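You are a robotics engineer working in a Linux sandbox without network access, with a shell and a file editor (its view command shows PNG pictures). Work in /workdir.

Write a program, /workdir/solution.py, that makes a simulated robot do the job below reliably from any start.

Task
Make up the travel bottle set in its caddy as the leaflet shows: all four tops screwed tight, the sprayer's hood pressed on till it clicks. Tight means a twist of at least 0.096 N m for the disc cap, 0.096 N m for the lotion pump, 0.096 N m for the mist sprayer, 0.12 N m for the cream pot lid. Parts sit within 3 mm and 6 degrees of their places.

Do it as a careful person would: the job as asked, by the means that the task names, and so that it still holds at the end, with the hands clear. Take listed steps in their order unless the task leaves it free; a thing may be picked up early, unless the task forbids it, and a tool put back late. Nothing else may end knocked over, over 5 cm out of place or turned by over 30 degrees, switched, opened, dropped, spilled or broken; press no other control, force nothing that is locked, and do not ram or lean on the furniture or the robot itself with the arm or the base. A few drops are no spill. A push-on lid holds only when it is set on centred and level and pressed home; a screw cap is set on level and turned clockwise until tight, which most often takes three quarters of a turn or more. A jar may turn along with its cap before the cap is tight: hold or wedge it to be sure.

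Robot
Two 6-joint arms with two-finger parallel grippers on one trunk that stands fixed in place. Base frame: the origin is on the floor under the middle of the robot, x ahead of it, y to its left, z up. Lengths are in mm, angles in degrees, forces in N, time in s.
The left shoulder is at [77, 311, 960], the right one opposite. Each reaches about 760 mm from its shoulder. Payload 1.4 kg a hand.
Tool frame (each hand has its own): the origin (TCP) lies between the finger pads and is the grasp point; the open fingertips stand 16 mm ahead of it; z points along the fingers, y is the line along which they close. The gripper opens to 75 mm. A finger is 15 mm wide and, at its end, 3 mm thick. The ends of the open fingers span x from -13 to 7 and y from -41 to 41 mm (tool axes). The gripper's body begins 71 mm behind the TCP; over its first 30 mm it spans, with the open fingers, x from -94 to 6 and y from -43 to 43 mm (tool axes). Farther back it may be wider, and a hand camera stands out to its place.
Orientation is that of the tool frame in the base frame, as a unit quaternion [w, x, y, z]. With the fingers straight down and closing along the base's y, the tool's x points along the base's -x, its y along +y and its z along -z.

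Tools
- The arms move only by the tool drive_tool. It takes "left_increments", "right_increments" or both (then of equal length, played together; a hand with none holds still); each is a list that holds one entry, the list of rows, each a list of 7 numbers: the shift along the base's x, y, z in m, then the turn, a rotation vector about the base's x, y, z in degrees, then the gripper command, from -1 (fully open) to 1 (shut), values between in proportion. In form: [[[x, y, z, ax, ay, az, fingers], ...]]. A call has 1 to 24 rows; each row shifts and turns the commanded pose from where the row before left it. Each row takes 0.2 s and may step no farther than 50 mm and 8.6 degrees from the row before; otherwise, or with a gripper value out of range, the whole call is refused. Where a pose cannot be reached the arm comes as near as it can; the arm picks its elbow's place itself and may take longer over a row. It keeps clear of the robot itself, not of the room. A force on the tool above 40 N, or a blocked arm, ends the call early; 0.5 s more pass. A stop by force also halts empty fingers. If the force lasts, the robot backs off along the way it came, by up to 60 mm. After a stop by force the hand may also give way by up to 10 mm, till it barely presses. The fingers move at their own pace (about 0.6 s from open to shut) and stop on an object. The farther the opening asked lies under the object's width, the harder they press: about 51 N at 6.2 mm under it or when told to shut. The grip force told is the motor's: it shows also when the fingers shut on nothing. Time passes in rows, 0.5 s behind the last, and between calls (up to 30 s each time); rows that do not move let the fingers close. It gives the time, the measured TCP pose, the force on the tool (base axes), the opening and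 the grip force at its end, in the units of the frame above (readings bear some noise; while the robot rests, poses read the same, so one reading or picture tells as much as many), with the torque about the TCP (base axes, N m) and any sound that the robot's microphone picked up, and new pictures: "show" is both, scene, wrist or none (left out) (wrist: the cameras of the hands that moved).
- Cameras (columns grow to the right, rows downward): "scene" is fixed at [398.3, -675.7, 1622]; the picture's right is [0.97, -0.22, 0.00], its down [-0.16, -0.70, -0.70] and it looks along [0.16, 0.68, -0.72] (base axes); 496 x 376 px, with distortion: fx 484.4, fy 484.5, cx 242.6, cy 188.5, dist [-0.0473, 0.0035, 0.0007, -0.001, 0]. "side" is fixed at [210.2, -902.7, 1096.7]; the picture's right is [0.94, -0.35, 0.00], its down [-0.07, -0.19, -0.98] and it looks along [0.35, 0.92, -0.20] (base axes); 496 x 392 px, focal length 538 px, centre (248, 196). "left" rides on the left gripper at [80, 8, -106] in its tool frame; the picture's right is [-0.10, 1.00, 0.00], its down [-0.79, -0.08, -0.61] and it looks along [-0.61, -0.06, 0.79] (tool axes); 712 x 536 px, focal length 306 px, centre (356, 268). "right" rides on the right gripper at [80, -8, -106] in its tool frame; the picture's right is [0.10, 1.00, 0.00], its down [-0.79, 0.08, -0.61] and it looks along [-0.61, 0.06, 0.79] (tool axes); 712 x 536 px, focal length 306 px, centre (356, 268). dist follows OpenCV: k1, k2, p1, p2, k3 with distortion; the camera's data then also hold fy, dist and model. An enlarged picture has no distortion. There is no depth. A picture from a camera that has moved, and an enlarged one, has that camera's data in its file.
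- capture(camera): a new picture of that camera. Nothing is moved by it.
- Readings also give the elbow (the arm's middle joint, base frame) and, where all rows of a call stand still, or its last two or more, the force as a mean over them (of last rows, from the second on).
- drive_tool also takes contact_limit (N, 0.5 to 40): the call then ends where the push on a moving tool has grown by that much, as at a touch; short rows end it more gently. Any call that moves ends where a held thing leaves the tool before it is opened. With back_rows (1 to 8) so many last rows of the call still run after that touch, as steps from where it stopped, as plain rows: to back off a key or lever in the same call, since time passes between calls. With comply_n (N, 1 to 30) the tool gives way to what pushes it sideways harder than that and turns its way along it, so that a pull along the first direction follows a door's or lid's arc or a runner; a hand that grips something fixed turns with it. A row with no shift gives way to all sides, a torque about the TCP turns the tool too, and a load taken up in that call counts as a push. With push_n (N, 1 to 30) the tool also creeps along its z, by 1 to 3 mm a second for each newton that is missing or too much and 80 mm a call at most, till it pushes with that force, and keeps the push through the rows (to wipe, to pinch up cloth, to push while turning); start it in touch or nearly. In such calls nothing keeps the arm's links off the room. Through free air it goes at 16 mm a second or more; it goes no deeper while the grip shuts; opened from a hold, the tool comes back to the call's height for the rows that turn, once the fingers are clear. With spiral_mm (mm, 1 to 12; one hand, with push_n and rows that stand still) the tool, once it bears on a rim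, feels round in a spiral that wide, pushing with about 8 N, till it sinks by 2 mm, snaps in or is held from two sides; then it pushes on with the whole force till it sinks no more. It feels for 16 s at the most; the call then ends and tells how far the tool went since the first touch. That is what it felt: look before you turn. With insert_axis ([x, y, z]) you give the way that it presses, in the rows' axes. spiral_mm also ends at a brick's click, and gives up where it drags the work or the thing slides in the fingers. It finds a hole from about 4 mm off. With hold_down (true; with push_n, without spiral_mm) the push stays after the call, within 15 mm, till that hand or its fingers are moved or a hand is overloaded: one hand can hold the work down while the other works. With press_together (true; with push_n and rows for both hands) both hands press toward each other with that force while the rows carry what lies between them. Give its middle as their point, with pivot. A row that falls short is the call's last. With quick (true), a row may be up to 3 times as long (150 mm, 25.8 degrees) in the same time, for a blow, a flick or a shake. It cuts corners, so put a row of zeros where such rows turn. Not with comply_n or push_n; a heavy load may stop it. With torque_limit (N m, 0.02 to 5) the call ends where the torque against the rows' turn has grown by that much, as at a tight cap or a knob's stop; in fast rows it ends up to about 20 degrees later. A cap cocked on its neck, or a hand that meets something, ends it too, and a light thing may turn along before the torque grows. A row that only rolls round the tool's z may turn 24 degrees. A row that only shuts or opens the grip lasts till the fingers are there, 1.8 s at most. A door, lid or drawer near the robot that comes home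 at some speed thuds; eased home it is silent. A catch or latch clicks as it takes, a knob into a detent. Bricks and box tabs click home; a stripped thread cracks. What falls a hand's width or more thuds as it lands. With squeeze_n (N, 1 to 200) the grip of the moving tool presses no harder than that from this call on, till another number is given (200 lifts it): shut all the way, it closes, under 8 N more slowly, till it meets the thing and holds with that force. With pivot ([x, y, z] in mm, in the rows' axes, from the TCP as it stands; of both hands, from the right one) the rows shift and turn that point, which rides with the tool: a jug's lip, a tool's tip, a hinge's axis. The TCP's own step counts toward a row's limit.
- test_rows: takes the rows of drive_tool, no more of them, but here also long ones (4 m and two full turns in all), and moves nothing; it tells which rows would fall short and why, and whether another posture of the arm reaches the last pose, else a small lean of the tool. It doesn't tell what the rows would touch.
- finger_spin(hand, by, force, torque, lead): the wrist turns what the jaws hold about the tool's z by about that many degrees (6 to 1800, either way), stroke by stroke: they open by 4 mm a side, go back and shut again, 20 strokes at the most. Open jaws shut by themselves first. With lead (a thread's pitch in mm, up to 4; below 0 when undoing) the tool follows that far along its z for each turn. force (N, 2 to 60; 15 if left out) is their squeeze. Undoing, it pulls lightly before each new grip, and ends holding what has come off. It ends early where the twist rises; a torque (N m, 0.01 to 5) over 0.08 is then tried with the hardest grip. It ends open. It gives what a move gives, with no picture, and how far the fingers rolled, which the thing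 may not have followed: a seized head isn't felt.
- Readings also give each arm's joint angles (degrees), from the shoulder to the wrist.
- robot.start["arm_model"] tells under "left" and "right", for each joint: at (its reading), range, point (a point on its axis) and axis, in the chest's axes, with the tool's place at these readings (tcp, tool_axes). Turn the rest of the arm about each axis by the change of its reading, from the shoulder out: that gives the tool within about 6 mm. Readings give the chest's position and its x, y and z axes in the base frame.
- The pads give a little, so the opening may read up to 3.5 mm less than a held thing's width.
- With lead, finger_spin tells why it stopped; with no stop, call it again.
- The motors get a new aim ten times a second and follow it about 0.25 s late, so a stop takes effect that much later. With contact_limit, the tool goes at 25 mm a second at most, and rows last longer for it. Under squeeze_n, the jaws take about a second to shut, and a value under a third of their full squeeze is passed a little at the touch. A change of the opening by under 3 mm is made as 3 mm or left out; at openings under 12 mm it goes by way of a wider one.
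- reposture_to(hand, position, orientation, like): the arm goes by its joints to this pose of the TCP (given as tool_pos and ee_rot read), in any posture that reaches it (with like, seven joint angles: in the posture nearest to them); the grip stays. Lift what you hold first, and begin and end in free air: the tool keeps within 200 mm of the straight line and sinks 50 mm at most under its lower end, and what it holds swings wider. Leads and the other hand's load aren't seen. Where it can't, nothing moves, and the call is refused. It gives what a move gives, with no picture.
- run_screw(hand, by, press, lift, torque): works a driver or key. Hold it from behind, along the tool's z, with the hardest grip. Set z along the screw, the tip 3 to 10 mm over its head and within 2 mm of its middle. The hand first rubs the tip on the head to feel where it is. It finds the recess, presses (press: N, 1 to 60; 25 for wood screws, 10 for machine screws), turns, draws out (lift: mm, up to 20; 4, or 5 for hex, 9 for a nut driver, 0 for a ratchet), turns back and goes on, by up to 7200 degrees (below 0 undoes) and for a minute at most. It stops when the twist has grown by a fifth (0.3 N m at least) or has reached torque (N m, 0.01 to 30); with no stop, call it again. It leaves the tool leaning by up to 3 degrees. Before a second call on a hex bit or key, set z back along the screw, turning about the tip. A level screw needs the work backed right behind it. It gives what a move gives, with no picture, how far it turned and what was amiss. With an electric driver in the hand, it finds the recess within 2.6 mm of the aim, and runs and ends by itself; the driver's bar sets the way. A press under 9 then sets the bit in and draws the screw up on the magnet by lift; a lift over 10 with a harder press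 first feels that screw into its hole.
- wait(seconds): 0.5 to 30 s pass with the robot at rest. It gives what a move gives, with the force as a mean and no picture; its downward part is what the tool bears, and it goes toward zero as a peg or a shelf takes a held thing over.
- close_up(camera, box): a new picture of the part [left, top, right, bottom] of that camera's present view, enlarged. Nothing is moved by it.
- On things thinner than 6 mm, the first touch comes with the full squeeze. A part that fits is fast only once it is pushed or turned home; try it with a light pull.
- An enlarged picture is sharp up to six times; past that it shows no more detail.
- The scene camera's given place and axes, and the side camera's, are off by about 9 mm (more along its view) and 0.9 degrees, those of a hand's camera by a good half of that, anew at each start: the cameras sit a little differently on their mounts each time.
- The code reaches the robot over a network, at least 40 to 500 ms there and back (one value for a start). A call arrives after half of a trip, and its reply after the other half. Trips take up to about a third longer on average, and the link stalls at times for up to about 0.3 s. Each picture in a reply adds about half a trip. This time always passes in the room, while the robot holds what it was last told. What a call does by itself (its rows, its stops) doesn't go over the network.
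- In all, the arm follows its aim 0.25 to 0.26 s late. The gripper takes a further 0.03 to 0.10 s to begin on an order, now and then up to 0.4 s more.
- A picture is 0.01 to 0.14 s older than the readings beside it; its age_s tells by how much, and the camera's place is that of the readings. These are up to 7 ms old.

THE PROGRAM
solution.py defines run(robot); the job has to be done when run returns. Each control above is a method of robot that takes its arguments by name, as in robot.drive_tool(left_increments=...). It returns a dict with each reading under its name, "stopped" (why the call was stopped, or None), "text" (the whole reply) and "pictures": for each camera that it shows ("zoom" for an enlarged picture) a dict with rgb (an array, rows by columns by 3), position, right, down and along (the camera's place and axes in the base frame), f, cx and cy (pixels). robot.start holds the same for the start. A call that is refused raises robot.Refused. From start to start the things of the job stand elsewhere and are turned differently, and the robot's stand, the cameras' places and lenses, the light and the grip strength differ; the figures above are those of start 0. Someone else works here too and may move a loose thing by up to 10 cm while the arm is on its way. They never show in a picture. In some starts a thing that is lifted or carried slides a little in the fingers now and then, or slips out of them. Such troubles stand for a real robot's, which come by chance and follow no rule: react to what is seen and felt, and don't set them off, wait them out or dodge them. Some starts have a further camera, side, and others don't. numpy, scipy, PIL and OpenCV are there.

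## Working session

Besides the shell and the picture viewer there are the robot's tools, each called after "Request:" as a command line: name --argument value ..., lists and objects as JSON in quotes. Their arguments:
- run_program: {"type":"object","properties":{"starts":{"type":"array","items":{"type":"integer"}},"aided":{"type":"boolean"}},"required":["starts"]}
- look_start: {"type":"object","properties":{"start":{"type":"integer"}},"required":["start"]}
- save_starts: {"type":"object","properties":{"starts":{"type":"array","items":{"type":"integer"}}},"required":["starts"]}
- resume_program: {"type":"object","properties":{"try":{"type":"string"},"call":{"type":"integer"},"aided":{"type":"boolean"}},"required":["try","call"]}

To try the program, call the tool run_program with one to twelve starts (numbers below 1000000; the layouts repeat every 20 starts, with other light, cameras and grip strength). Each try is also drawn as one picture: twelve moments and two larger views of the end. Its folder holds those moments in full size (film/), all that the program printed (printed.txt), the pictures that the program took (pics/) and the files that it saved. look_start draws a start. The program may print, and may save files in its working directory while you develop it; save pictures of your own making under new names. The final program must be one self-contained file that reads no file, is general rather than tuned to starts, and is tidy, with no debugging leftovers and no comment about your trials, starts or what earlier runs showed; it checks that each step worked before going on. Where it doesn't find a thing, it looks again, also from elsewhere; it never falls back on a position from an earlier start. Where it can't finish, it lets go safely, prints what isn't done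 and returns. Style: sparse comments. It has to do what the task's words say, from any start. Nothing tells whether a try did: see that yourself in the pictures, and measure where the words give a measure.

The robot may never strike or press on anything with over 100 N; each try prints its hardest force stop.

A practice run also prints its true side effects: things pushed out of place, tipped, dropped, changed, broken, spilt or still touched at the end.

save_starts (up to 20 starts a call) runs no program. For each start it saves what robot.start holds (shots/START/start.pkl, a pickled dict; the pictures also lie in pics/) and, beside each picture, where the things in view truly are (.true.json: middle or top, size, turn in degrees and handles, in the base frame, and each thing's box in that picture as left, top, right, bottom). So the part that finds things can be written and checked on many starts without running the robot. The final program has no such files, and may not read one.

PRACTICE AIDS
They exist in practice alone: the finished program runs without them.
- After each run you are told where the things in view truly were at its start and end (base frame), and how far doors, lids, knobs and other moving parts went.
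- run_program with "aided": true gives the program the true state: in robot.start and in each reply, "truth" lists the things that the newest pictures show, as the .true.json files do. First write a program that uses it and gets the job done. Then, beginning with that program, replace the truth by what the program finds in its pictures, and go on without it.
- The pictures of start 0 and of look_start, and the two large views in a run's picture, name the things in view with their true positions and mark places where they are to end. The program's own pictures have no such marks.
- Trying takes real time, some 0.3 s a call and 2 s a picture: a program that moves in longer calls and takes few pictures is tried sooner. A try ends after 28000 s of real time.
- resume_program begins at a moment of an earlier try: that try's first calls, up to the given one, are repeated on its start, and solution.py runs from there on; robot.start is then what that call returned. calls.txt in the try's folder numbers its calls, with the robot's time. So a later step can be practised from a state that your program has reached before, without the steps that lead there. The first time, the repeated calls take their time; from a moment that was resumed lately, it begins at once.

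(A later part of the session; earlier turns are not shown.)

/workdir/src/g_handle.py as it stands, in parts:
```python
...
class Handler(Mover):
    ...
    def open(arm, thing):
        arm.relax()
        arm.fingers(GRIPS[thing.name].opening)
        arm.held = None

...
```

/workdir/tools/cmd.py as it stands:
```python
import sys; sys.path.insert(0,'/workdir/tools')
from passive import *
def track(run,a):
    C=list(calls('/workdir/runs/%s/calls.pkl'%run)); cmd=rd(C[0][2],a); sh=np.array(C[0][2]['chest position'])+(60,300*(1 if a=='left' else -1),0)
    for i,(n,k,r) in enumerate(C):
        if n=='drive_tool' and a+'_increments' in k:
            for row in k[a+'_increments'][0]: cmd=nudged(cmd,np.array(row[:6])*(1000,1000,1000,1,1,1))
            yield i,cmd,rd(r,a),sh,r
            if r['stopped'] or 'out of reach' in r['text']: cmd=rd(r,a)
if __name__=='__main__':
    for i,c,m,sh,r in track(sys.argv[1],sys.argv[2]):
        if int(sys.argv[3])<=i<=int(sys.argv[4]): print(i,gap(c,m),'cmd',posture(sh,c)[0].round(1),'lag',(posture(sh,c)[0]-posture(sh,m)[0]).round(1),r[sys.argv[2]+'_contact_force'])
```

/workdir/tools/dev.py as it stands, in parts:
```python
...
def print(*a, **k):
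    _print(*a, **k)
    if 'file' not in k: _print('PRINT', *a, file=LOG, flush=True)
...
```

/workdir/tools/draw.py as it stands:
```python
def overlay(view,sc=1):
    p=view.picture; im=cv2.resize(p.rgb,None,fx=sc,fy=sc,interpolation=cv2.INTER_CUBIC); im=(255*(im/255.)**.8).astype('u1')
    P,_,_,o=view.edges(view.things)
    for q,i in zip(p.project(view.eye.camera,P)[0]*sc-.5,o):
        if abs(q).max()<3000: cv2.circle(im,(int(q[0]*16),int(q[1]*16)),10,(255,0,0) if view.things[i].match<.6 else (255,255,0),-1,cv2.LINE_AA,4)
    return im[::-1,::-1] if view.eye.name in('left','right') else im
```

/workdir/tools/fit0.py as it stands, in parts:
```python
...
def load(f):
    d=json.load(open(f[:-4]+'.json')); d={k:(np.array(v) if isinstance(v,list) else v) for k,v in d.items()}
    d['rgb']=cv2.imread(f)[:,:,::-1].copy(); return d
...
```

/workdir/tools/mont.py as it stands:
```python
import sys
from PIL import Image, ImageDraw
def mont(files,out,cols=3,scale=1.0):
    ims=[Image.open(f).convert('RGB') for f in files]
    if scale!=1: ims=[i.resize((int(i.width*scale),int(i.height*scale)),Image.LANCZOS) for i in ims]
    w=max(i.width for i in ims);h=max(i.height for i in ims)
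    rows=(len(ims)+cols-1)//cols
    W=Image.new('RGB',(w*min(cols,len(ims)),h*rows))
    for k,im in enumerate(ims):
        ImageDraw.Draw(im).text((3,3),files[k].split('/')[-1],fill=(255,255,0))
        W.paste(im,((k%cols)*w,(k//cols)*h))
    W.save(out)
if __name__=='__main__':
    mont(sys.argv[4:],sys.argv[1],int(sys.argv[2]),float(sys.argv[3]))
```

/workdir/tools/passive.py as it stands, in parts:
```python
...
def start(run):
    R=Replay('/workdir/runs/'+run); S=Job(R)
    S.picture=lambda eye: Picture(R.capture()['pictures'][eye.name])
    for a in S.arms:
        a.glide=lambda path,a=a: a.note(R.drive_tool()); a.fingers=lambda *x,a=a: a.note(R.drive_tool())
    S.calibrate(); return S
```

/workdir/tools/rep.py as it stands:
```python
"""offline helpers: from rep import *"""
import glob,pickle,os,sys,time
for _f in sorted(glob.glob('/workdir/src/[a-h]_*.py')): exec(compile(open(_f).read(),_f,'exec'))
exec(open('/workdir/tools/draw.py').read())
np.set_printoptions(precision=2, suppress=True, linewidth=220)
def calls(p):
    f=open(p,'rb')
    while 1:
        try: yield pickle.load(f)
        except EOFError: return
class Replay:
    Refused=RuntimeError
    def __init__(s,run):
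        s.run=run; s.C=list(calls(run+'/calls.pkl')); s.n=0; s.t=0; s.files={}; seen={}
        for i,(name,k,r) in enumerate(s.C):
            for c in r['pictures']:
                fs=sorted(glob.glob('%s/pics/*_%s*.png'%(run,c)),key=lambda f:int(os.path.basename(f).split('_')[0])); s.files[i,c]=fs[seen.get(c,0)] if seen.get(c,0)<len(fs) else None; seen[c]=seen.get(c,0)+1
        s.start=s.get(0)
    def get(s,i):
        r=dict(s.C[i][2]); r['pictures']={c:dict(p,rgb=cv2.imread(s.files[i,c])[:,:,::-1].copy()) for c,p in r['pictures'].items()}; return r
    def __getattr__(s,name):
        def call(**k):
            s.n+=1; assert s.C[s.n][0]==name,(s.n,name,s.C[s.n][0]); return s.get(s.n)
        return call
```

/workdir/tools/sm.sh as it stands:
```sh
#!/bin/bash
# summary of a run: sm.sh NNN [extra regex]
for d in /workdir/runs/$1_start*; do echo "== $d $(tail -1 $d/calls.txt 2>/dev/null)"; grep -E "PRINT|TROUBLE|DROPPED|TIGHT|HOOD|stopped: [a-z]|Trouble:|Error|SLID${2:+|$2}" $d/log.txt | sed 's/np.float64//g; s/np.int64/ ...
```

```bash
cd /workdir && cp -r src /tmp/src_v3 && W=230 tools/sm.sh 021 "PLAN|SWING|PRESS|landed|poor look" | head -230
```

```text
== /workdir/runs/021_start0 1430 2547.9 s drive_tool
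PLAN green left ((-0.30224135304572997), 50) caddy [ 0. 96.  6.]
   landed green 0.3 0
PLAN orange left ((-0.23275127713856136), 50) caddy [ 0. 32.  6.]
   landed orange 0.4 0
PLAN blue left ((-0.51172583742634), 50) caddy [  0. -32.   6.]
   landed blue 0.4 0
PLAN pot left ((-34.34564372630531), 50) caddy [  0. -98.   6.]
TROUBLE pot the fingers did not close on the pot
PLAN pot left ((-31.9689810811868), 50) caddy [  0. -98.   6.]
  #181 drive_tool stopped: stopped in row 4 (left hand): the held thing left the tool; the commanded pose is now the measured one {'stopped in row 4 (left hand)': 'the held thing left the tool; the commanded pose is now the measur
TROUBLE pot the left arm was stopped: stopped in row 4 (left hand): the held thing left the tool; the commanded pose is now the measured one
DROPPED pot
PLAN pot left ((-12.826210296897152), 50) caddy [  0. -98.   6.]
   landed pot 0.6 0
PLAN disc left ((0), 50) green [ 0.   0.  82.8]
TROUBLE disc the disc is not where it was
PLAN disc left ((0), 50) green [ 0.   0.  82.8]
   landed disc -0.9 0
SWING left 50 -68 48
TIGHT disc True 740.0 height 76.7 caddy [640.12 109.09 725.03] -7.046768501014313
PLAN pump left ((-16), 70) orange [ 0.   0.  82.8]
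   landed pump -0.6 0
SWING left 62 -76 44
TIGHT pump True 737.5 height 76.9 caddy [635.05 112.29 725.04] -11.496858767201752
PLAN sprayer right ((0), 56) blue [ 0.   0.  82.8]
SLID sprayer [-0.81  0.07 -1.34  0.05 -1.95  0.14]
   landed sprayer -0.8 0
PLAN sprayer right ((0), 56) blue [ 0.   0.  82.8]
SLID sprayer [-0.29  0.07 -0.54  0.16 -5.03  0.24]
   landed sprayer -0.2 0
PLAN sprayer right ((0), 56) blue [ 0.   0.  82.8]
SLID sprayer [ 0.57  0.06 -1.88 -0.49 -2.41 -0.33]
   landed sprayer 0.6 0
PLAN sprayer right ((0), 56) blue [ 0.   0.  82.8]
SLID sprayer [-1.25  0.   -0.4  -0.61 -5.36  0.48]
   landed sprayer 59.5 0
SLID sprayer [ 0.86 -0.03 -0.9  -0.29  2.7   0.7 ]
   landed sprayer 1.2 0
PLAN sprayer right ((0), 56) blue [ 0.   0.  82.8]
SLID sprayer [ 5.57 -0.02  1.5   0.2  -3.19 -0.4 ]
   landed sprayer -0.4 0
PLAN sprayer right ((0), 56) blue [ 0.   0.  82.8]
SLID sprayer [-2.81 -0.01 -1.39 -0.08 -1.75 -0.42]
   landed sprayer 57.0 0
   landed sprayer -1.6 0
SWING left 50 -76 32
TROUBLE sprayer no clear way for the left arm
SWING left 50 -76 32
TIGHT sprayer True 715.0 height 76.8 caddy [639.27 112.27 725.04] -17.443241933889794
PLAN hood right ((0), 56) sprayer [ 0.   0.  18.4]
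   landed hood -0.5 0
PRESS left [(-20), 38]
HOOD [ 0.12 -0.02 17.02] 0.35557924211531156
PLAN lid left ((0), 50) pot [ 0.  0. 45.]
   landed lid 2.8 0
SWING right 50 -12 76
TIGHT lid True 745.0 height 40.9 caddy [644.07 111.9  725.05] -23.549822570379625
PRINT The set is made up.
== /workdir/runs/021_start1 215 405.8 s drive_tool
PLAN green left ((0.2582041145116847), 50) caddy [ 0. 96.  6.]
   landed green 0.4 0
PLAN orange left ((-0.33657980760444417), 50) caddy [ 0. 32.  6.]
   landed orange -0.2 0
PLAN blue left ((-0.4021067049280518), 50) caddy [  0. -32.   6.]
   landed blue -0.0 0
PLAN pot left ((-0.3816254444518563), 50) caddy [  0. -98.   6.]
   landed pot 0.8 0
PLAN disc left ((0), 50) green [ 0.   0.  82.8]
   landed disc 2.8 0
SWING left 50 -68 52
      poor look 0.36
      poor look 0.34
  #211 drive_tool stopped: stopped in row 3 (left hand): the force on the tool passed its limit at 40 N (the readings are from after the stop); the commanded pose is now the measured one {'left hand out of reach, approached as far
TROUBLE disc the left arm was stopped: stopped in row 3 (left hand): the force on the tool passed its limit at 40 N (the readings are from after the stop); the commanded pose is now the measured one
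PRINT Stopped: no clear way for the left arm.
PRINT The left hand is not clear: no clear way for the left arm.
PRINT Not done: disc, pump, sprayer, hood, lid.
== /workdir/runs/021_start2 401 644.8 s drive_tool
PLAN green left ((0.9927826559589832), 50) caddy [ 0. 96.  6.]
   landed green 0.2 0
PLAN orange left ((0.4761531878730665), 50) caddy [ 0. 32.  6.]
   landed orange -0.6 0
PLAN blue left ((0.36601411405887774), 50) caddy [  0. -32.   6.]
   landed blue 1.0 0
PLAN pot left ((0.411811509634866), 50) caddy [  0. -98.   6.]
   landed pot -0.9 0
PLAN disc left ((0), 50) green [ 0.   0.  82.8]
   landed disc -1.7 0
SWING left 50 -64 48
TIGHT disc True 740.0 height 76.8 caddy [625.08 121.9  746.38] -5.24410365682225
PLAN pump left ((-8), 70) orange [ 0.   0.  82.8]
   landed pump 58.1 0
   landed pump 3.1 0
SWING left 62 -76 48
TROUBLE pump no clear way for the left arm
PRINT Stopped: no clear way for the left arm.
PRINT The left hand is not clear: no clear way for the left arm.
PRINT Not done: pump, sprayer, hood, lid.
== /workdir/runs/021_start5 1096 1971.2 s drive_tool
PLAN green left ((1.1421453577708007), 50) caddy [ 0. 96.  6.]
   landed green -0.0 0
PLAN orange left ((0.4734428018896182), 50) caddy [ 0. 32.  6.]
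   landed orange -0.4 0
PLAN blue left ((0.4467758497004013), 50) caddy [  0. -32.   6.]
   landed blue 0.6 0
PLAN pot left ((0.500686331465424), 50) caddy [  0. -98.   6.]
   landed pot 4.0 0
   landed pot 2.0 0
PLAN disc left ((0), 50) green [ 0.   0.  82.8]
   landed disc -0.5 0
SWING left 50 -64 48
TIGHT disc True 742.5 height 76.9 caddy [617.43 112.4  778.46] -4.8422223124525665
PLAN pump left ((-16), 70) orange [ 0.   0.  82.8]
   landed pump 0.2 0
SWING left 62 -76 44
TIGHT pump True 737.5 height 76.8 caddy [613.55 114.   778.46] -8.365370871432006
PLAN sprayer right ((0), 56) blue [ 0.   0.  82.8]
   landed sprayer 56.1 0
SLID sprayer [-0.78  0.02 -0.64  0.07 -2.3  -0.09]
   landed sprayer 1.2 0
PLAN sprayer right ((0), 56) blue [ 0.   0.  82.8]
   landed sprayer 0.2 0
SWING left 50 -72 32
TIGHT sprayer True 742.5 height 76.9 caddy [610.91 115.15 778.46] -10.110913410298217
PLAN hood right ((0), 56) sprayer [ 0.   0.  18.4]
   landed hood -1.4 0
PRESS left [(-20), 38]
HOOD [ 0.12 -0.02 16.96] 0.10029780989229009
PLAN lid left ((0), 50) pot [ 0.  0. 45.]
   landed lid 1.4 0
SWING right 56 -20 80
TIGHT lid True 740.0 height 40.8 caddy [612.86 115.08 778.45] -14.03063658113275
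PRINT The set is made up.
== /workdir/runs/021_start6 676 1136.2 s drive_tool
PLAN green left ((-0.6574230143588409), 50) caddy [ 0. 96.  6.]
   landed green 0.1 0
PLAN orange left ((-0.6677257553392266), 50) caddy [ 0. 32.  6.]
SLID orange [ 3.52 -0.04  3.61 -0.49 -6.35 -0.24]
   landed orange -0.3 0
PLAN blue left ((-0.6578424719176752), 50) caddy [  0. -32.   6.]
   landed blue -0.1 0
PLAN pot left ((-0.6767756837434149), 50) caddy [  0. -98.   6.]
   landed pot -0.7 0
PLAN disc left ((0), 50) green [ 0.   0.  82.8]
   landed disc 3.9 0
   landed disc -1.6 0
SWING left 50 -68 48
TIGHT disc True 745.0 height 76.8 caddy [675.97 129.39 760.35] -7.970604438796283
PLAN pump left ((-8), 70) orange [ 0.   0.  82.8]
   landed pump 59.1 0
   landed pump 2.5 0
SWING left 62 -76 44
TIGHT pump True 767.5 height 76.9 caddy [659.14 134.   760.34] -8.770986590475523
PLAN sprayer right ((8), 70) blue [ 0.   0.  82.8]
   landed sprayer -1.2 0
SWING left 50 -76 32
PRINT Stopped: row 1 steps farther than a row can; nothing moved.
PRINT Not done: sprayer, hood, lid.
== /workdir/runs/021_start8 862 1350.7 s drive_tool
PLAN green left ((1.9982206066844839), 50) caddy [ 0. 96.  6.]
   landed green 0.1 0
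PLAN orange left ((1.7786535933269292), 50) caddy [ 0. 32.  6.]
   landed orange 4.1 0
SLID orange [ 2.96 -0.07  1.09  0.07  0.54  0.03]
   landed orange -0.3 0
PLAN blue left ((1.9274862315108763), 50) caddy [  0. -32.   6.]
SLID blue [ 2.51  0.    4.03 -0.49 -8.22 -0.1 ]
   landed blue -0.1 0
PLAN pot left ((1.852148586448017), 50) caddy [  0. -98.   6.]
   landed pot -0.4 0
PLAN disc left ((0), 50) green [ 0.   0.  82.8]
   landed disc -1.0 0
SWING left 50 -64 48
TIGHT disc True 742.5 height 76.8 caddy [649.28  93.75 755.8 ] -2.2064894509490087
PLAN pump left ((-16), 70) orange [ 0.   0.  82.8]
   landed pump -0.3 0
SWING left 62 -76 48
TIGHT pump True 737.5 height 76.8 caddy [646.86  95.18 755.81] -3.9697507705265016
PLAN sprayer right ((0), 56) blue [ 0.   0.  82.8]
SLID sprayer [-0.36  0.1  -2.   -0.22 -1.44  0.31]
   landed sprayer 0.0 0
SWING left 50 -72 32
TIGHT sprayer True 750.0 height 76.8 caddy [644.9   95.85 755.81] -5.528562615092267
PLAN hood right ((0), 50) board [-85.  25.   0.]
   landed hood -1.6 0
PLAN hood left ((0), 50) sprayer [ 0.   0.  18.4]
   landed hood 0.7 0
PRESS left [(-24), 38]
HOOD [ 0.11  0.   17.  ] 0.13527283001221085
PLAN lid left ((0), 50) pot [ 0.  0. 45.]
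   landed lid 2.4 0
SWING right 50 -12 80
PRINT Stopped: row 1 steps farther than a row can; nothing moved.
PRINT Not done: lid.
```

```bash
cd /workdir && ls runs/021_start0 runs | head -80; python - <<'E'
import pickle,pprint
d=pickle.load(open('shots/0/start.pkl','rb'))
pprint.pprint(d['arm_model'])
E
```

```text
runs:
002_start0
003_start1
004_start0
005_start1
006_start0
006_start1
006_start15
006_start16
006_start2
006_start5
006_start8
006_start9
007_start2
008_start0
008_start1
009_start0
009_start1
009_start2
010_start0
010_start1
010_start2
010_start3
011_start2
011_start3
011_start4
012_start2
013_start2
014_start2
015_start2
015_start4
016_start0
016_start1
016_start3
016_start5
016_start6
016_start7
017_start7
018_start7
019_start7
020_start7
021_start0
021_start1
021_start2
021_start5
021_start6
021_start8

runs/021_start0:
calls.pkl
calls.txt
film
film.png
log.txt
ov
pics
printed.txt
solution.py
state_blue.pkl
state_disc.pkl
state_disc_on.pkl
state_green.pkl
state_hood.pkl
state_hood_on.pkl
state_lid.pkl
state_lid_on.pkl
state_orange.pkl
state_pot.pkl
state_pump.pkl
state_pump_on.pkl
state_sprayer.pkl
state_sprayer_on.pkl
{'left': {'at': [-33.39, 4.78, 0.0, 102.52, 72.61, 90.79, -33.34],
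          'axis': [[0.0, 0.0, -1.0],
                   [-0.5503, 0.835, 0.0],
                   [0.0, 0.0, 0.0],
                   [-0.5503, 0.835, 0.0],
                   [-0.5503, 0.835, 0.0],
                   [0.835, 0.5503, 0.0018],
                   [0.0061, -0.0125, 0.9999]],
          'point': [[60.0, 300.0, -40.9],
                    [76.7, 311.0, 0.0],
                    [76.7, 311.0, 0.0],
                    [95.1, 323.1, 263.1],
                    [305.3, 461.6, 247.5],
                    [338.4, 483.5, 173.6],
                    [305.2, 462.2, 138.3]],
          'range': [[-148.0, 173.0],
                    [-88.0, 118.0],
                    [0.0, 0.0],
                    [2.0, 175.0],
                    [-88.0, 88.0],
                    [2.0, 178.0],
                    [-118.0, 118.0]],
          'slides': [False, False, False, False, False, False, False],
          'tcp': [260.4, 463.8, 7.5],
          'tool_axes': [[-1.0, -0.0009, 0.0061],
                        [-0.0008, 0.9999, 0.0125],
                        [-0.0061, 0.0125, -0.9999]]},
 'right': {'at': [-32.86, 4.6, 0.0, 91.86, 82.96, 90.81, -32.82],
           'axis': [[0.0, 0.0, 1.0],
                    [0.5426, 0.84, 0.0],
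                    [0.0, 0.0, 0.0],
                    [0.5426, 0.84, 0.0],
                    [0.5426, 0.84, 0.0],
                    [-0.8399, 0.5426, -0.01],
                    [0.0007, -0.0174, -0.9999]],
           'point': [[60.0, -300.0, -40.9],
                     [76.8, -310.8, 0.0],
                     [76.8, -310.8, 0.0],
                     [94.6, -322.3, 263.1],
                     [304.8, -458.1, 295.2],
                     [338.6, -479.9, 221.6],
                     [305.4, -459.1, 185.9]],
           'range': [[-148.0, 173.0],
                     [-88.0, 118.0],
                     [0.0, 0.0],
                     [2.0, 175.0],
                     [-88.0, 88.0],
                     [2.0, 178.0],
                     [-118.0, 118.0]],
           'slides': [False, False, False, False, False, False, False],
           'tcp': [261.5, -461.4, 54.9],
           'tool_axes': [[-1.0, 0.0007, -0.0007],
                         [0.0007, 0.9999, -0.0174],
                         [0.0007, -0.0174, -0.9999]]}}
```

```bash
cd /workdir && python tools/cmd.py 021_start1 left 170 215 | cut -c1-230; sed -n '/STATE disc_on/,$p' runs/021_start1/log.txt | cut -c1-420
```

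```text
171 [ 1.7   0.05  5.68 -0.11 -0.6   0.19] cmd [-17.7  62.1  40.2  48.5  44.3 -62.6] lag [ 0.  -0.  -1.   0.6  0.1 -0.2] [3.1, -1.2, 0.1]
172 [ 1.4   0.05  5.88 -0.21 -0.52  0.3 ] cmd [-17.7  62.1  40.2  48.5  44.3 -62.6] lag [ 0.   0.1 -1.3  0.9  0.1 -0.4] [0.4, -1.2, 0.0]
174 [-1.32 -0.75 -3.8   0.02  0.74 -0.28] cmd [-17.7  64.5  38.9  48.6  43.9 -62.1] lag [-0.   0.5 -0.3  0.5 -0.3  0.2] [-1.5, 0.4, -0.7]
175 [ 1.1  -3.09  6.42 -0.26 -0.57 -0.31] cmd [-17.9  63.4  39.1  48.2  43.8 -62. ] lag [-0.2 -0.3 -0.6  0.3 -0.1  0.1] [1.0, -0.4, -0.8]
177 [-1.26 -1.82 -2.94  0.    0.47 -0.02] cmd [-17.9  64.8  38.6  48.6  43.9 -62.5] lag [-0.2  0.6 -0.7  0.8 -0.  -0.3] [-2.2, 1.4, -0.1]
178 [-1.12 -1.89  1.56 -0.11  0.08  0.05] cmd [-18.   64.8  39.5  47.5  43.9 -62.6] lag [-0.2  0.  -0.5  0.8  0.  -0.4] [1.4, -1.3, 1.6]
179 [ 1.16 -1.86  4.92 -0.34 -0.67  0.1 ] cmd [-18.   63.9  40.4  46.6  44.  -62.6] lag [-0.1 -0.3 -0.4  0.2  0.  -0.4] [-2.0, 0.4, -1.2]
180 [-0.55 -1.03 -4.88 -0.11 -0.03  0.08] cmd [-18.   64.8  41.1  45.7  43.9 -62.6] lag [-0.1  0.   1.  -0.9  0.  -0.3] [-2.4, 1.2, 1.9]
181 [ 0.52 -1.68 -0.62 -0.57 -0.78  0.13] cmd [-17.9  64.1  41.8  44.9  44.  -62.6] lag [-0.1 -0.8  1.9 -1.7 -0.2 -0.5] [1.5, -0.8, 1.1]
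182 [ -8.45  -2.09 -12.92  -0.56   2.65  -0.78] cmd [-17.9  65.1  41.3  47.9  42.5 -62.4] lag [-0.1  0.1  1.6  0.7 -1.5  0. ] [-5.2, 2.0, 1.5]
183 [-14.15  -0.14 -23.97  -0.48   4.65  -1.12] cmd [-17.8  65.8  41.9  48.4  41.8 -62.1] lag [ 0.1  0.4  2.7  0.9 -2.2  0.4] [2.8, -0.9, 4.7]
184 [ 1.73 -0.44  1.28 -0.26 -0.32 -0.08] cmd [-18.   65.   38.6  47.8  43.9 -62.5] lag [ 0.1  0.1 -0.5 -0.1 -0.2  0.1] [-2.4, 1.1, -1.4]
185 [-4.34 -0.15 -4.58 -0.24  1.5  -0.54] cmd [-17.7  62.2  45.3  43.7  41.8 -59. ] lag [ 0.1 -0.   0.4  0.8 -0.9  0.3] [5.0, -1.7, 1.8]
186 [-3.61  0.03 -4.52 -0.65  1.67 -0.88] cmd [-17.4  59.8  50.5  38.9  40.6 -55.7] lag [ 0.3 -0.   0.2  0.8 -1.6  0.5] [3.3, -1.2, 2.4]
187 [-4.33 -0.1  -5.51 -0.14  1.55 -0.99] cmd [-15.6  50.4  69.9  18.3  31.2 -38.3] lag [ 0.2 -0.   0.5  0.7 -1.2  0.6] [0.6, -0.4, 1.9]
188 [-5.19 -0.27 -6.63 -0.04  1.57 -0.64] cmd [-13.1  45.7  80.1   6.5  19.3 -24. ] lag [ 0.1  0.1  0.4  0.9 -0.8  0.2] [1.1, 0.0, 0.7]
189 [-5.89  0.38 -7.11  0.26  1.35 -0.49] cmd [-10.1  43.5  84.8   0.9   6.  -11.7] lag [ 0.  -0.   0.8  0.5 -0.4  0.3] [0.8, 1.0, 1.3]
190 [ -7.53  -0.33 -15.98   0.57   2.56  -0.4 ] cmd [-6.9 44.4 85.   0.9 -7.8  0. ] lag [-0.1  1.1  0.2  1.4 -0.   0.4] [-2.5, 0.1, 1.3]
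191 [ -6.99   0.56 -14.97   0.43   2.44  -0.2 ] cmd [ -3.9  46.3  80.9   5.7 -21.2  12.2] lag [-0.   1.   0.2  1.4  0.1  0.3] [-1.5, -0.1, 1.6]
192 [ -5.7    0.59 -13.7    0.38   2.37  -0.17] cmd [ -1.3  50.7  71.5  16.6 -33.3  26.3] lag [-0.   1.3 -0.5  1.8  0.1  0.4] [-1.4, 0.9, 2.0]
193 [ -5.04   1.29 -12.55   0.25   1.9   -0.05] cmd [  0.5  59.3  53.6  36.  -43.   43.4] lag [ 0.1  1.1 -0.   1.   0.2  0.3] [-1.7, -1.0, 1.6]
194 [ -5.01   1.25 -11.69   0.74   2.24   0.37] cmd [  1.2  67.5  36.8  51.4 -46.7  53.5] lag [-0.1  1.2 -0.6  1.6  0.9 -0.1] [-4.7, -0.3, 0.3]
195 [-2.26  1.13 -3.6   0.12  0.46  0.1 ] cmd [  1.3  66.9  36.8  50.5 -47.7  53.6] lag [ 0.1 -0.4  1.5 -0.5  0.1  0.1] [-3.1, -1.2, 1.7]
196 [-2.36 -0.67 -4.    0.08  0.49 -0.03] cmd [  1.3  66.9  36.8  50.5 -47.7  53.6] lag [-0.1 -0.4  1.5 -0.6  0.1 -0. ] [0.9, 0.9, 0.3]
197 [-1.2  -1.02  4.35 -0.01 -0.52 -0.13] cmd [  7.   61.9  40.5  56.7 -50.   61.5] lag [-0.1 -1.4  1.8 -0.9 -0.1  0. ] [1.6, 0.0, 0.0]
199 [-1.2  -1.02  4.35 -0.01 -0.52 -0.13] cmd [  7.   61.9  40.5  56.7 -50.   61.5] lag [-0.1 -1.4  1.8 -0.9 -0.1  0. ] [1.6, 0.1, -0.1]
200 [ 1.04 -2.14 -1.62  0.3   0.41  0.04] cmd [-25.   46.4  71.8  30.1  42.  -57.4] lag [-0.2  1.  -1.6  1.2  0.2 -0.2] [-2.9, 0.9, -1.6]
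201 [-0.3   0.26  1.08  0.09  0.03 -0.2 ] cmd [-23.5  63.2  39.5  58.2  46.9 -74.9] lag [ 0.  -0.4  0.5 -0.3 -0.   0.3] [-0.3, -0.6, -1.2]
203 [ 2.39  0.89  1.35 -0.08  0.18 -0.3 ] cmd [-22.1  67.   27.2  65.3  46.5 -72.9] lag [ 0.2  1.3 -2.9  1.2 -0.3  0.7] [-4.0, 2.4, -0.4]
207 [-1.12  1.45 -1.91  0.27  0.88 -0.06] cmd [-17.9  74.1  21.2  59.8  45.2 -67. ] lag [ 0.1  1.9 -3.7  2.6 -0.1  0.2] [-4.9, 0.9, -0.8]
211 [12.74 -2.86 22.87 -2.18 -1.2  -0.91] cmd [-17.9  76.8  13.8  63.4  45.1 -67.2] lag [  0.6   4.8 -14.7   7.3  -2.2   1. ] [5.4, -3.1, 0.3]
212 [-1.93  0.29 -7.15  0.31  0.58 -0.12] cmd [-18.6  71.6  28.5  56.3  47.4 -68.1] lag [-0.1 -0.4  2.3 -1.4  0.1  0.2] [-1.4, 0.8, -0.3]
213 [ 22.17 -11.39  30.52  -2.1   -7.17   0.45] cmd [-23.1  73.3  15.4  72.3  49.  -74.7] lag [ -0.4   4.5 -14.5   3.2   1.1  -1. ] [-27.6, 14.2, -6.2]
214 [ 25.81 -12.6   34.99  -2.37  -7.86   0.39] cmd [-22.9  68.9  29.8  69.4  48.2 -73.8] lag [-0.4  0.1 -7.3 -0.2  1.  -1. ] [4.7, -2.9, -0.6]
STATE disc_on call 184
   stroke disc 117.5 [-0.05 -0.04  0.   -0.01  0.03 -0.02 -0.02 -0.01  0.04 -0.06] base 0.04 25.4
#198 t=363 look left innov [-1.26 -0.69 -0.4  -0.07  0.08  0.05] all 0.86 board:1.00/108 caddy:0.76/401[-3.9  0.8 -0.  -0.  -0.  -0.4] green:0.97/117[-4.   1.6 -0.  -0.1 -0.  -2.8] disc:0.86/110[-4.   1.7 -0.2 -0.1 -0.  -2.8] 1.2s
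      caddy est-true [ 0.4  0.  -0.1] lean 0.1/0 yaw -1/-91.0 [748.0, 782.0]
      green est-true [-0.6  0.3  0.5] lean 0.0/0 yaw -3/-93.0 [754.0, 843.0]
      disc est-true [-0.6  0.3 -0. ] lean 0.0/0 yaw -73/-159.0 [836.0, 860.0]
SWING left 50 -68 52
#202 t=375 look left innov [-0.5   0.32 -0.09  0.02 -0.01  0.  ] all 0.71 board:0.93/29 caddy:0.90/293[ 2.7 -0.9  0.   0.   0.  -0.2] green:0.96/122[ 3.1 -0.8  0.   0.   0.   0.1] orange:0.48/206 blue:0.36/149 disc:0.79/110[ 3.2 -0.9  0.1  0.   0.   0.1] 1.0s
      caddy est-true [ 3.1 -0.8 -0.1] lean 0.1/0 yaw -1/-91.0 [748.0, 782.0]
      green est-true [ 2.5 -0.5  0.5] lean 0.1/0 yaw -3/-93.0 [754.0, 843.0]
      disc est-true [ 2.6 -0.6  0.1] lean 0.1/0 yaw -73/-159.0 [836.0, 860.0]
      poor look 0.36
#206 t=379 look left innov [-2.69  1.05  1.21 -0.27 -0.36  0.04] all 0.91 board:0.73/30 disc:0.90/112[-0.1 -0.3  0.2  0.  -0.   0.2] 8.8s
      disc est-true [ 2.5 -0.9  0.3] lean 0.1/0 yaw -72/-159.0 [836.0, 860.0]
      poor look 0.34
#210 t=390 look left innov [-11.59   3.53  -9.13   0.57   1.4   -0.1 ] all 0.91 board:0.88/24 disc:0.86/102[ 0.2  0.2  0.1 -0.   0.  -0. ] 7.9s
      disc est-true [ 2.8 -0.7  0.4] lean 0.1/0 yaw -72/-159.0 [836.0, 860.0]
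  #211 drive_tool stopped: stopped in row 3 (left hand): the force on the tool passed its limit at 40 N (the readings are from after the stop); the commanded pose is now the measured one {'left hand out of reach, approached as far as the arm can': "row 2 (row 2: the arm can't take that pose from this posture; short by 10.0 mm and 1.0 degrees)", 'stopped in row 3 (left hand)': 'the force on the tool passed its limit a
TROUBLE disc the left arm was stopped: stopped in row 3 (left hand): the force on the tool passed its limit at 40 N (the readings are from after the stop); the commanded pose is now the measured one
PRINT Stopped: no clear way for the left arm.
PRINT The left hand is not clear: no clear way for the left arm.
PRINT Not done: disc, pump, sprayer, hood, lid.
```

```bash
cd /workdir && python - <<'E'
import sys; sys.path.insert(0,'tools')
from rep import *
C=list(calls('runs/021_start1/calls.pkl'))
for i in range(192,len(C)):
    n,k,r=C[i]
    if 'left_joint angles' in r: print(i,n,r['left_joint angles'],r['left_tool_pos'],r['left_elbow'],r['left_contact_force'],r['left_ft_torque'])
print(C[211][2]['text'][:900]); print(C[213][2]['text'][:900])
E
python tools/mont.py /tmp/m.png 2 1.0 runs/021_start1/ov/202.jpg runs/021_start1/ov/206.jpg runs/021_start1/ov/210.jpg; ls runs/021_start1/film
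```

```text
192 drive_tool [1.3, 49.3, 0.0, 72.2, 14.7, 56.6, -25.8] [644.8, 211.6, 866.8] [280.1, 295.2, 1131.8] [-1.4, 0.9, 2.0] [0.05, 0.0, 0.03]
193 drive_tool [-0.6, 58.2, 0.0, 53.6, 35.1, 46.7, -43.2] [646.0, 213.4, 865.8] [303.9, 302.1, 1098.8] [-1.7, -1.0, 1.6] [0.01, -0.06, 0.08]
194 drive_tool [-1.3, 66.3, 0.0, 37.4, 49.9, 42.4, -53.7] [647.1, 214.6, 864.7] [322.2, 306.0, 1066.1] [-4.7, -0.3, 0.3] [0.0, -0.07, -0.01]
195 drive_tool [-1.2, 67.2, 0.0, 35.5, 51.0, 42.1, -53.6] [648.2, 213.2, 865.6] [323.1, 306.1, 1062.0] [-3.1, -1.2, 1.7] [0.07, 0.04, 0.0]
196 drive_tool [-1.4, 67.2, 0.0, 35.5, 51.0, 42.0, -53.7] [648.3, 215.0, 866.0] [323.0, 307.1, 1062.0] [0.9, 0.9, 0.3] [-0.01, 0.02, -0.02]
197 drive_tool [-7.1, 63.5, 0.0, 38.3, 58.1, 40.1, -61.5] [629.7, 268.0, 881.6] [314.0, 332.0, 1078.1] [1.6, 0.0, 0.0] [0.0, 0.0, 0.03]
199 drive_tool [-7.1, 63.5, 0.0, 38.3, 58.1, 40.1, -61.5] [629.7, 268.0, 881.6] [314.0, 332.0, 1078.1] [1.6, 0.1, -0.1] [0.03, 0.02, 0.0]
200 drive_tool [24.8, 45.4, 0.0, 73.3, 29.0, 131.8, 57.2] [594.5, 144.5, 879.1] [248.9, 213.0, 1145.0] [-2.9, 0.9, -1.6] [0.02, -0.02, -0.03]
201 drive_tool [23.5, 63.4, 0.0, 39.2, 58.4, 136.9, 75.2] [618.3, 157.6, 872.5] [294.9, 198.0, 1078.1] [-0.3, -0.6, -1.2] [0.0, 0.0, 0.03]
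203 drive_tool [22.4, 65.5, 0.0, 30.3, 64.1, 136.8, 73.7] [625.6, 166.8, 894.4] [300.9, 201.1, 1069.1] [-4.0, 2.4, -0.4] [0.01, -0.02, 0.01]
205 wait [22.4, 65.5, 0.0, 29.8, 64.1, 136.8, 73.7] [626.9, 166.1, 897.0] [300.9, 201.1, 1069.1] [-3.1, 0.8, -1.0] [-0.06, -0.02, 0.05]
207 drive_tool [18.1, 72.2, 0.0, 24.8, 57.4, 135.4, 67.3] [659.6, 198.2, 864.8] [317.9, 215.2, 1041.0] [-4.9, 0.9, -0.8] [0.01, -0.07, 0.01]
209 wait [18.2, 72.1, 0.0, 26.4, 57.5, 135.4, 67.4] [654.6, 199.3, 856.4] [317.9, 215.2, 1041.0] [-6.6, 2.8, -0.2] [0.0, -0.05, 0.01]
211 drive_tool [18.5, 72.1, 0.0, 28.1, 56.4, 137.3, 68.3] [653.2, 200.9, 850.8] [316.9, 214.1, 1041.0] [5.4, -3.1, 0.3] [0.01, 0.02, 0.02]
212 drive_tool [18.6, 71.8, 0.0, 26.5, 57.5, 137.3, 68.3] [655.1, 199.8, 861.7] [317.1, 214.0, 1041.9] [-1.4, 0.8, -0.3] [0.01, -0.05, 0.03]
213 drive_tool [22.7, 68.8, 0.0, 29.8, 69.3, 138.0, 73.9] [605.2, 174.9, 863.7] [305.0, 197.0, 1055.0] [-27.6, 14.2, -6.2] [-0.02, 0.0, -0.03]
214 drive_tool [22.5, 68.7, 0.0, 37.3, 69.5, 137.3, 72.9] [578.1, 186.6, 828.3] [306.1, 198.0, 1056.0] [4.7, -2.9, -0.6] [0.08, 0.0, -0.03]
215 drive_tool [22.4, 68.7, 0.0, 37.3, 69.6, 137.3, 72.9] [577.9, 187.4, 827.6] [306.1, 198.0, 1056.0] [2.8, -2.2, -0.1] [0.04, 0.03, -0.02]
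time: 397.9
left_tool_pos: [653.2, 200.9, 850.8]
left_ee_rot: [0.405, -0.451, 0.78, 0.158]
left_contact_force: [5.4, -3.1, 0.3]
left_ft_torque: [0.01, 0.02, 0.02]
left_opening: 46.3
left_finger_force: 0.1
left_joint angles: [18.5, 72.1, 0.0, 28.1, 56.4, 137.3, 68.3]
left_elbow: [316.9, 214.1, 1041.0]
left hand out of reach, approached as far as the arm can: row 2 (row 2: the arm can't take that pose from this posture; short by 10.0 mm and 1.0 degrees)
right_tool_pos: [389.0, -382.1, 978.4]
right_ee_rot: [0.491, -0.016, 0.871, -0.01]
right_contact_force: [0.0, 0.1, 1.5]
right_ft_torque: [0.02, 0.0, -0.05]
right_opening: 0.0
right_finger_force: 40.2
right_joint angles: [-20.9, -22.9, 0.0, 140.7, 5.1, 72.3, -13.3]
right_elbow: [-16.8, -270.0, 1202.8]
left joints allow a turn about the tool's z of: [0.0, -50.0]
chest position: [0.1, 0.1, 960.2]
chest axes: [[1.0, 0.0, 0.0], [0.0, 1.0, 0.0], 
time: 401.7
left_tool_pos: [605.2, 174.9, 863.7]
left_ee_rot: [0.366, -0.431, 0.801, 0.196]
left_contact_force: [-27.6, 14.2, -6.2]
left_mean force: [-19.87, 10.17, -4.86]
left_ft_torque: [-0.02, 0.0, -0.03]
left_opening: 46.3
left_finger_force: 0.0
left_joint angles: [22.7, 68.8, 0.0, 29.8, 69.3, 138.0, 73.9]
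left_elbow: [305.0, 197.0, 1055.0]
right_tool_pos: [389.0, -382.1, 978.3]
right_ee_rot: [0.491, -0.016, 0.871, -0.01]
right_contact_force: [0.7, -0.6, -0.2]
right_mean force: [-0.19, 0.29, 0.12]
right_ft_torque: [-0.01, 0.03, -0.01]
right_opening: 0.0
right_finger_force: 40.3
right_joint angles: [-20.9, -22.9, 0.0, 140.7, 5.1, 72.3, -13.3]
right_elbow: [-16.8, -270.0, 1202.8]
left joints allow a turn about the tool's z of: [0.0, 0.0]
chest position: [0.1, 0.1, 960.2]
chest axes: [[1.0, 0.0, 0.0], [0.0, 1.0, 0.0], [0.0, 0.0, 1.0]]
stops so far: 1, the hardest at 40 N
00_0s.png
01_17s.png
02_49s.png
03_101s.png
04_120s.png
05_143s.png
06_178s.png
07_209s.png
08_246s.png
09_289s.png
10_359s.png
11_406s.png
```

View /workdir/runs/021_start1/film.png

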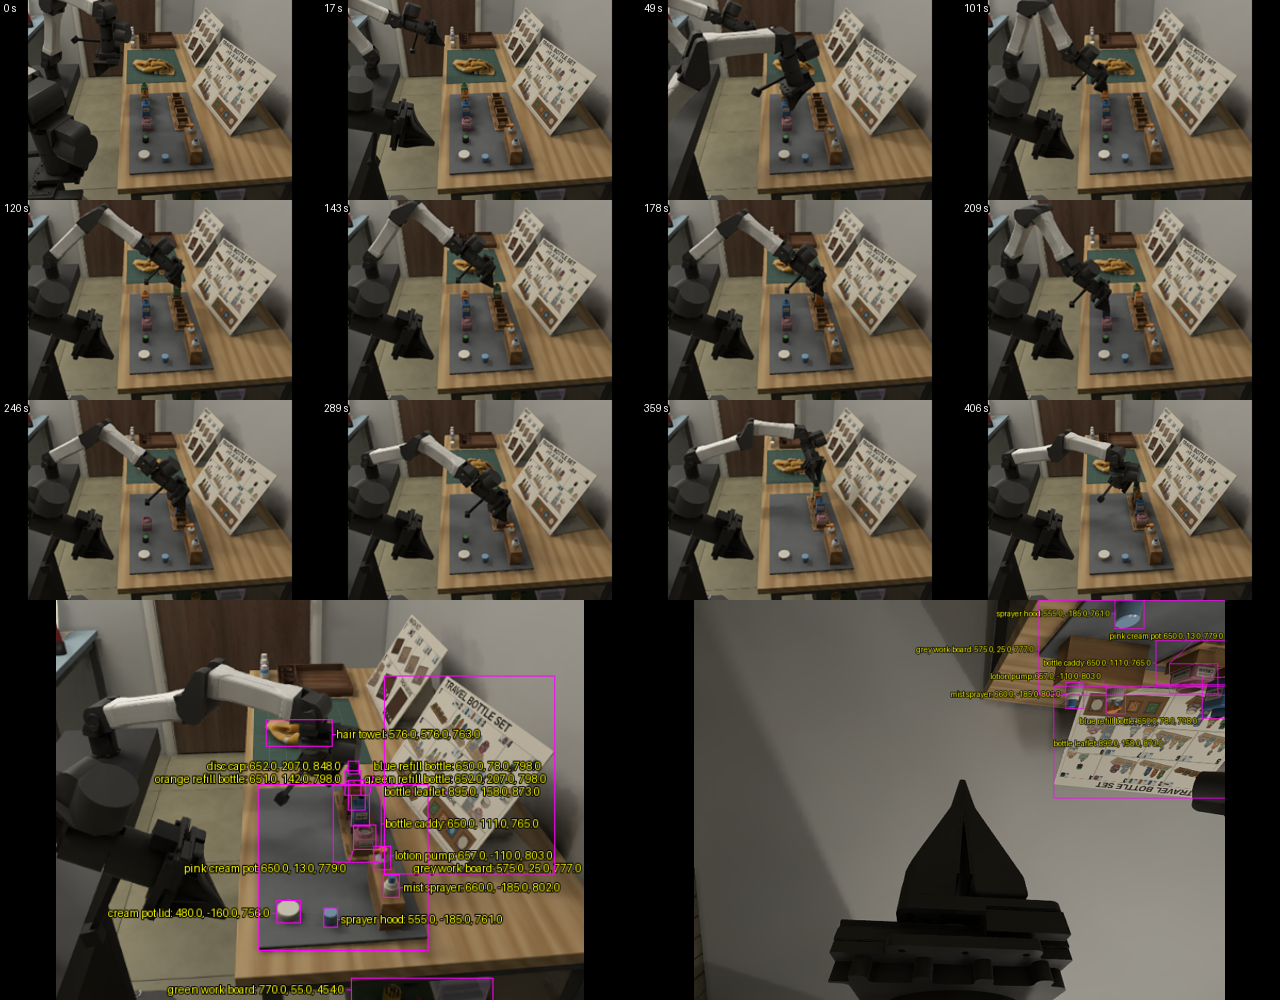

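```bash
cd /workdir && for s in 0 2 5 6 8; do echo "== $s"; grep -E "^   (stroke|height)|TIGHT" runs/021_start$s/log.txt | sed 's/  */ /g' | awk '/stroke/{s=$0; last3=last2; last2=last1; last1=s} /TIGHT/{print last3; print last2; print last1; print $0}' | cut -c1-260; done
```

```text
== 0
 stroke disc 117.5 [ 0. 0. 0.06 -0.06 -0.01 0.01 -0.02 0.01 -0.01 0.01] base 0.04 24.9
 stroke disc 32.5 [0. 0.02 0.15 0.11 0.12 0.13 0.28 0.32] base 0.04 24.9
 stroke disc 5.0 [0.2 0.27] base 0.04 24.9
TIGHT disc True 740.0 height 76.7 caddy [640.12 109.09 725.03] -7.046768501014313
 stroke pump 122.5 [ 0. 0.01 0.02 -0.02 0.02 -0.01 0.02 0. 0.02 0.04] base 0.03 24.9
 stroke pump 105.0 [ 0.04 -0.04 -0.01 0.04 -0.01 0. 0.06 0.09 0.12 0.11 0.19 0.3 ] base 0.03 24.9
 stroke pump 5.0 [0.2 0.3] base 0.03 24.5
TIGHT pump True 737.5 height 76.9 caddy [635.05 112.29 725.04] -11.496858767201752
 stroke sprayer 77.5 [ 0. -0.01 -0.01 -0.01 0.03 0.02 0.03] base 0.03 25.1
 stroke sprayer 25.0 [-0.01 0.05 0.15 0.24 0.33] base 0.03 24.5
 stroke sprayer 5.0 [0.34 0.32] base 0.03 24.9
TIGHT sprayer True 715.0 height 76.8 caddy [639.27 112.27 725.04] -17.443241933889794
 stroke lid 92.5 [ 0. -0.01 0.01 -0.01 0. 0.01 0. -0.03] base 0.04 41.2
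 stroke lid 35.0 [-0.03 0.01 0.15 0.18 0.15 0.15 0.15 0.21 0.28] base 0.04 41.2
 stroke lid 7.5 [0.06 0.29 0.26] base 0.04 40.9
TIGHT lid True 745.0 height 40.9 caddy [644.07 111.9 725.05] -23.549822570379625
== 2
 stroke disc 115.0 [ 0.02 0. -0.01 0.02 0.02 0.03 -0.04 -0.02 -0.02 0.02] base 0.04 25.0
 stroke disc 45.0 [-0.01 -0.01 0.04 0.17 0.15 0.15 0.26 0.31] base 0.04 24.8
 stroke disc 5.0 [0.27 0.31] base 0.04 25.0
TIGHT disc True 740.0 height 76.8 caddy [625.08 121.9 746.38] -5.24410365682225
== 5
 stroke disc 115.0 [ 0.01 -0.03 -0.01 0. -0.01 0.01 -0.03 0.03 -0.02 0.01] base 0.04 25.0
 stroke disc 52.5 [-0.02 -0.02 0.03 0.1 0.08 0.11 0.11 0.16 0.15 0.25 0.3 ] base 0.04 24.8
 stroke disc 5.0 [0.28 0.25] base 0.04 24.8
TIGHT disc True 742.5 height 76.9 caddy [617.43 112.4 778.46] -4.8422223124525665
 stroke pump 122.5 [-0.04 0. 0.02 0.03 0.01 0.01 -0.01 -0.01 0.03 0.01] base 0.04 25.0
 stroke pump 102.5 [-0.03 -0.02 0. -0.01 -0.04 -0.01 0.04 0.14 0.14 0.19 0.26] base 0.04 24.9
 stroke pump 5.0 [0.3 0.32] base 0.04 24.8
TIGHT pump True 737.5 height 76.8 caddy [613.55 114. 778.46] -8.365370871432006
 stroke sprayer 65.0 [ 0. -0.01 0.01 -0.03 0. 0.03] base 0.04 25.0
 stroke sprayer 22.5 [0.02 0.09 0.08 0.15 0.12 0.16 0.14 0.22 0.23] base 0.04 25.0
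 stroke sprayer 7.5 [0.14 0.23 0.28] base 0.04 24.6
TIGHT sprayer True 742.5 height 76.9 caddy [610.91 115.15 778.46] -10.110913410298217
 stroke lid 100.0 [-0.02 0.04 0.01 -0.01 0.02 -0.01 0. 0. -0.01] base 0.04 40.8
 stroke lid 92.5 [ 0.05 0.01 -0.02 0.01 0.01 0.04 0.16 0.16 0.16 0.15 0.3 0.44] base 0.04 41.2
 stroke lid 5.0 [0.21 0.28] base 0.04 41.4
TIGHT lid True 740.0 height 40.8 caddy [612.86 115.08 778.45] -14.03063658113275
== 6
 stroke disc 115.0 [ 0.02 -0.03 -0.01 -0.03 -0.01 0. 0.01 0. 0. 0.01] base 0.03 24.6
 stroke disc 32.5 [-0.03 -0.04 0.09 0.09 0.14 0.2 0.18 0.26] base 0.03 24.9
 stroke disc 7.5 [0.15 0.21 0.22] base 0.03 24.6
TIGHT disc True 745.0 height 76.8 caddy [675.97 129.39 760.35] -7.970604438796283
 stroke pump 112.5 [-0.04 -0.02 -0.02 0.01 0.01 0.02 0.03 -0.03 0.06 0.05] base 0.04 24.9
 stroke pump 25.0 [0.04 0.06 0.13 0.22 0.21] base 0.04 24.9
 stroke pump 5.0 [0.23 0.28] base 0.04 24.6
TIGHT pump True 767.5 height 76.9 caddy [659.14 134. 760.34] -8.770986590475523
== 8
 stroke disc 115.0 [ 0.03 0.01 0. 0.01 0. 0. 0. -0.02 -0.01 0. ] base 0.03 24.6
 stroke disc 47.5 [0.01 0.02 0. 0.12 0.12 0.17 0.18 0.18 0.25] base 0.03 24.9
 stroke disc 12.5 [0.16 0.14 0.17 0.24 0.23] base 0.03 24.6
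TIGHT disc True 742.5 height 76.8 caddy [649.28 93.75 755.8 ] -2.2064894509490087
 stroke pump 125.0 [-0.05 -0.02 0. 0. 0. -0.02 -0.02 -0.04 0.02 0.12] base 0.04 24.9
 stroke pump 12.5 [-0.01 0.17 0.19 0.16 0.26] base 0.04 24.9
 stroke pump 5.0 [0.19 0.31] base 0.04 24.6
TIGHT pump True 737.5 height 76.8 caddy [646.86 95.18 755.81] -3.9697507705265016
 stroke sprayer 102.5 [-0.01 0. 0. 0.04 -0.01 -0.01 0.01 0.01 -0.01] base 0.03 24.9
 stroke sprayer 35.0 [0.04 0.02 0.13 0.1 0.18 0.13 0.16 0.21 0.22] base 0.03 24.9
 stroke sprayer 10.0 [0.14 0.12 0.24 0.32] base 0.03 24.6
TIGHT sprayer True 750.0 height 76.8 caddy [644.9 95.85 755.81] -5.528562615092267
```

```bash
cd /workdir && for s in 6 8 0; do echo "== $s"; grep -E "^   height|TIGHT|SWING" runs/021_start$s/log.txt | sed 's/  */ /g; s/height //; s/caddy //; s/yaw //' | tr '\n' ';' | sed 's/TIGHT[^;]*;/\n/g' | cut -c1-700; done
```

```text
== 6
SWING left 50 -68 48; 81.6 -73 [675.75 127.71 760.38] -0.5; 80.7 170 [676.46 127.53 760.38] -0.7; 79.7 52 [675.94 127.47 760.38] -0.6; 78.7 -65 [675.62 127.51 760.38] -0.8; 77.6 175 [680.4 127.54 760.37] -2.8; 76.5 60 [683.32 127.41 760.37] -2.6; 76.4 27 [686.41 128.03 760.36] -3.8;
SWING left 62 -76 44; 81.8 -66 [677.31 129.03 760.36] -8.1; 80.8 177 [677.02 128.87 760.36] -8.2; 80.1 53 [677.76 128.74 760.36] -8.4; 79.1 -68 [676.67 128.91 760.36] -8.2; 78.9 -83 [665.38 131.05 760.34] -4.4; 77.8 152 [665.3 132.68 760.34] -4.6; 76.8 39 [665.39 132.75 760.34] -4.6; 76.6 13 [662.04 133.86 760.34] -6.6;
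SWING left 50 -76 32;
== 8
SWING left 50 -64 48; 81.7 -64 [658.99 93.04 755.79] 1.9; 81.1 -177 [658.88 93. 755.79] 1.9; 79.9 71 [658.49 92.98 755.79] 1.9; 79.0 -44 [658.46 92.87 755.79] 2.0; 78.1 -159 [658.59 92.9 755.79] 2.0; 77.0 86 [658.37 93.01 755.79] 1.9; 76.8 38 [658.03 93.16 755.79] 1.8;
SWING left 62 -76 48; 82.1 -19 [650.66 93.91 755.8 ] -2.3; 81.5 -95 [650.02 93.93 755.8 ] -2.5; 80.5 142 [650.03 93.99 755.8 ] -2.2; 79.5 47 [649.68 94.63 755.8 ] -2.5; 78.6 -77 [649.36 94.24 755.8 ] -2.5; 77.9 -165 [649.21 94.48 755.8 ] -2.4; 76.8 71 [648.98 94.59 755.81] -2.3; 76.7 64 [647.33 95.34 755.81] -3.7;
SWING left 50 -72 32; 82.6 8 [646.76 95.22 755.8 ] -3.9; 82.0 -60 [646.64 95.05 755.8 ] -4.0; 81.1 -162 [646.47 95.25 755.8 ] -3.9; 80.3 95 [646.31 95.3 755.8 ] -4.0; 79.5 -7 [646.47 95.21 755.8 ] -4.0; 78.9 -75 [646.46 95.4 755.8 ] -4.0; 78.4 -142 [646.45 95.34 755.8 ] -4.0; 77.8 158 [646.3 95.44 755.8 ] -4.0; 77.0 55 [646.2 95.39 755.8 ] -4.0; 76.8 20 [645.73 95.82 755.8 ] -4.5;
SWING right 50 -12 80;
== 0
SWING left 50 -68 48; 81.5 -67 [647.78 104.86 725.04] -1.2; 80.7 175 [647.56 104.83 725.03] -1.3; 79.6 58 [647.66 104.82 725.03] -1.2; 78.7 -60 [647.48 104.79 725.03] -1.3; 77.7 -177 [647.39 104.88 725.03] -1.3; 76.7 65 [647.02 105.2 725.03] -1.1; 76.5 33 [642.01 107.4 725.03] -5.1;
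SWING left 62 -76 44; 82.1 -20 [641.14 109.4 725.03] -7.3; 81.6 -91 [640.62 109.47 725.03] -7.4; 80.5 150 [640.37 109.8 725.03] -7.4; 79.7 49 [640.12 109.6 725.03] -7.5; 78.7 -75 [640.34 109.63 725.03] -7.5; 77.6 166 [640.31 109.83 725.04] -7.5; 76.8 65 [637.66 111.37 725.04] -9.5;
SWING left 50 -76 32;SWING left 50 -76 32; 82.5 12 [635.17 112.11 725.04] -11.8; 81.6 -95 [635.23 111.93 725.04] -11.8; 80.9 157 [635.13 111.81 725.04] -12.0; 80.0 50 [635.19 111.95 725.04] -11.9; 79.0 -60 [635.56 111.98 725.04] -12.0; 77.9 -168 [635.29 112.09 725.04] -12.0; 77.5 125 [635.35 112. 725.04] -12.0; 76.9 47 [635.43 111.84 725.05] -12.0; 76.9 22 [637.82 111.24 725.04] -14.4;
SWING right 50 -12 76; 46.1 -6 [640.58 113.16 725.05] -17.1; 45.6 -98 [640.83 113.01 725.05] -17.3; 44.8 169 [640. 112.57 725.05] -17.3; 44.0 77 [639.9 112.31 725.05] -17.5; 43.2 -15 [639.94 112.86 725.05] -17.2; 42.5 -108 [640.08 112.83 725.04] -17.4; 41.7 160 [640.21 113. 725.04] -17.4; 41.0 67 [640.14 113.18 725.04] -17.7; 40.7 33 [640.87 112.65 725.05] -19.4;
```

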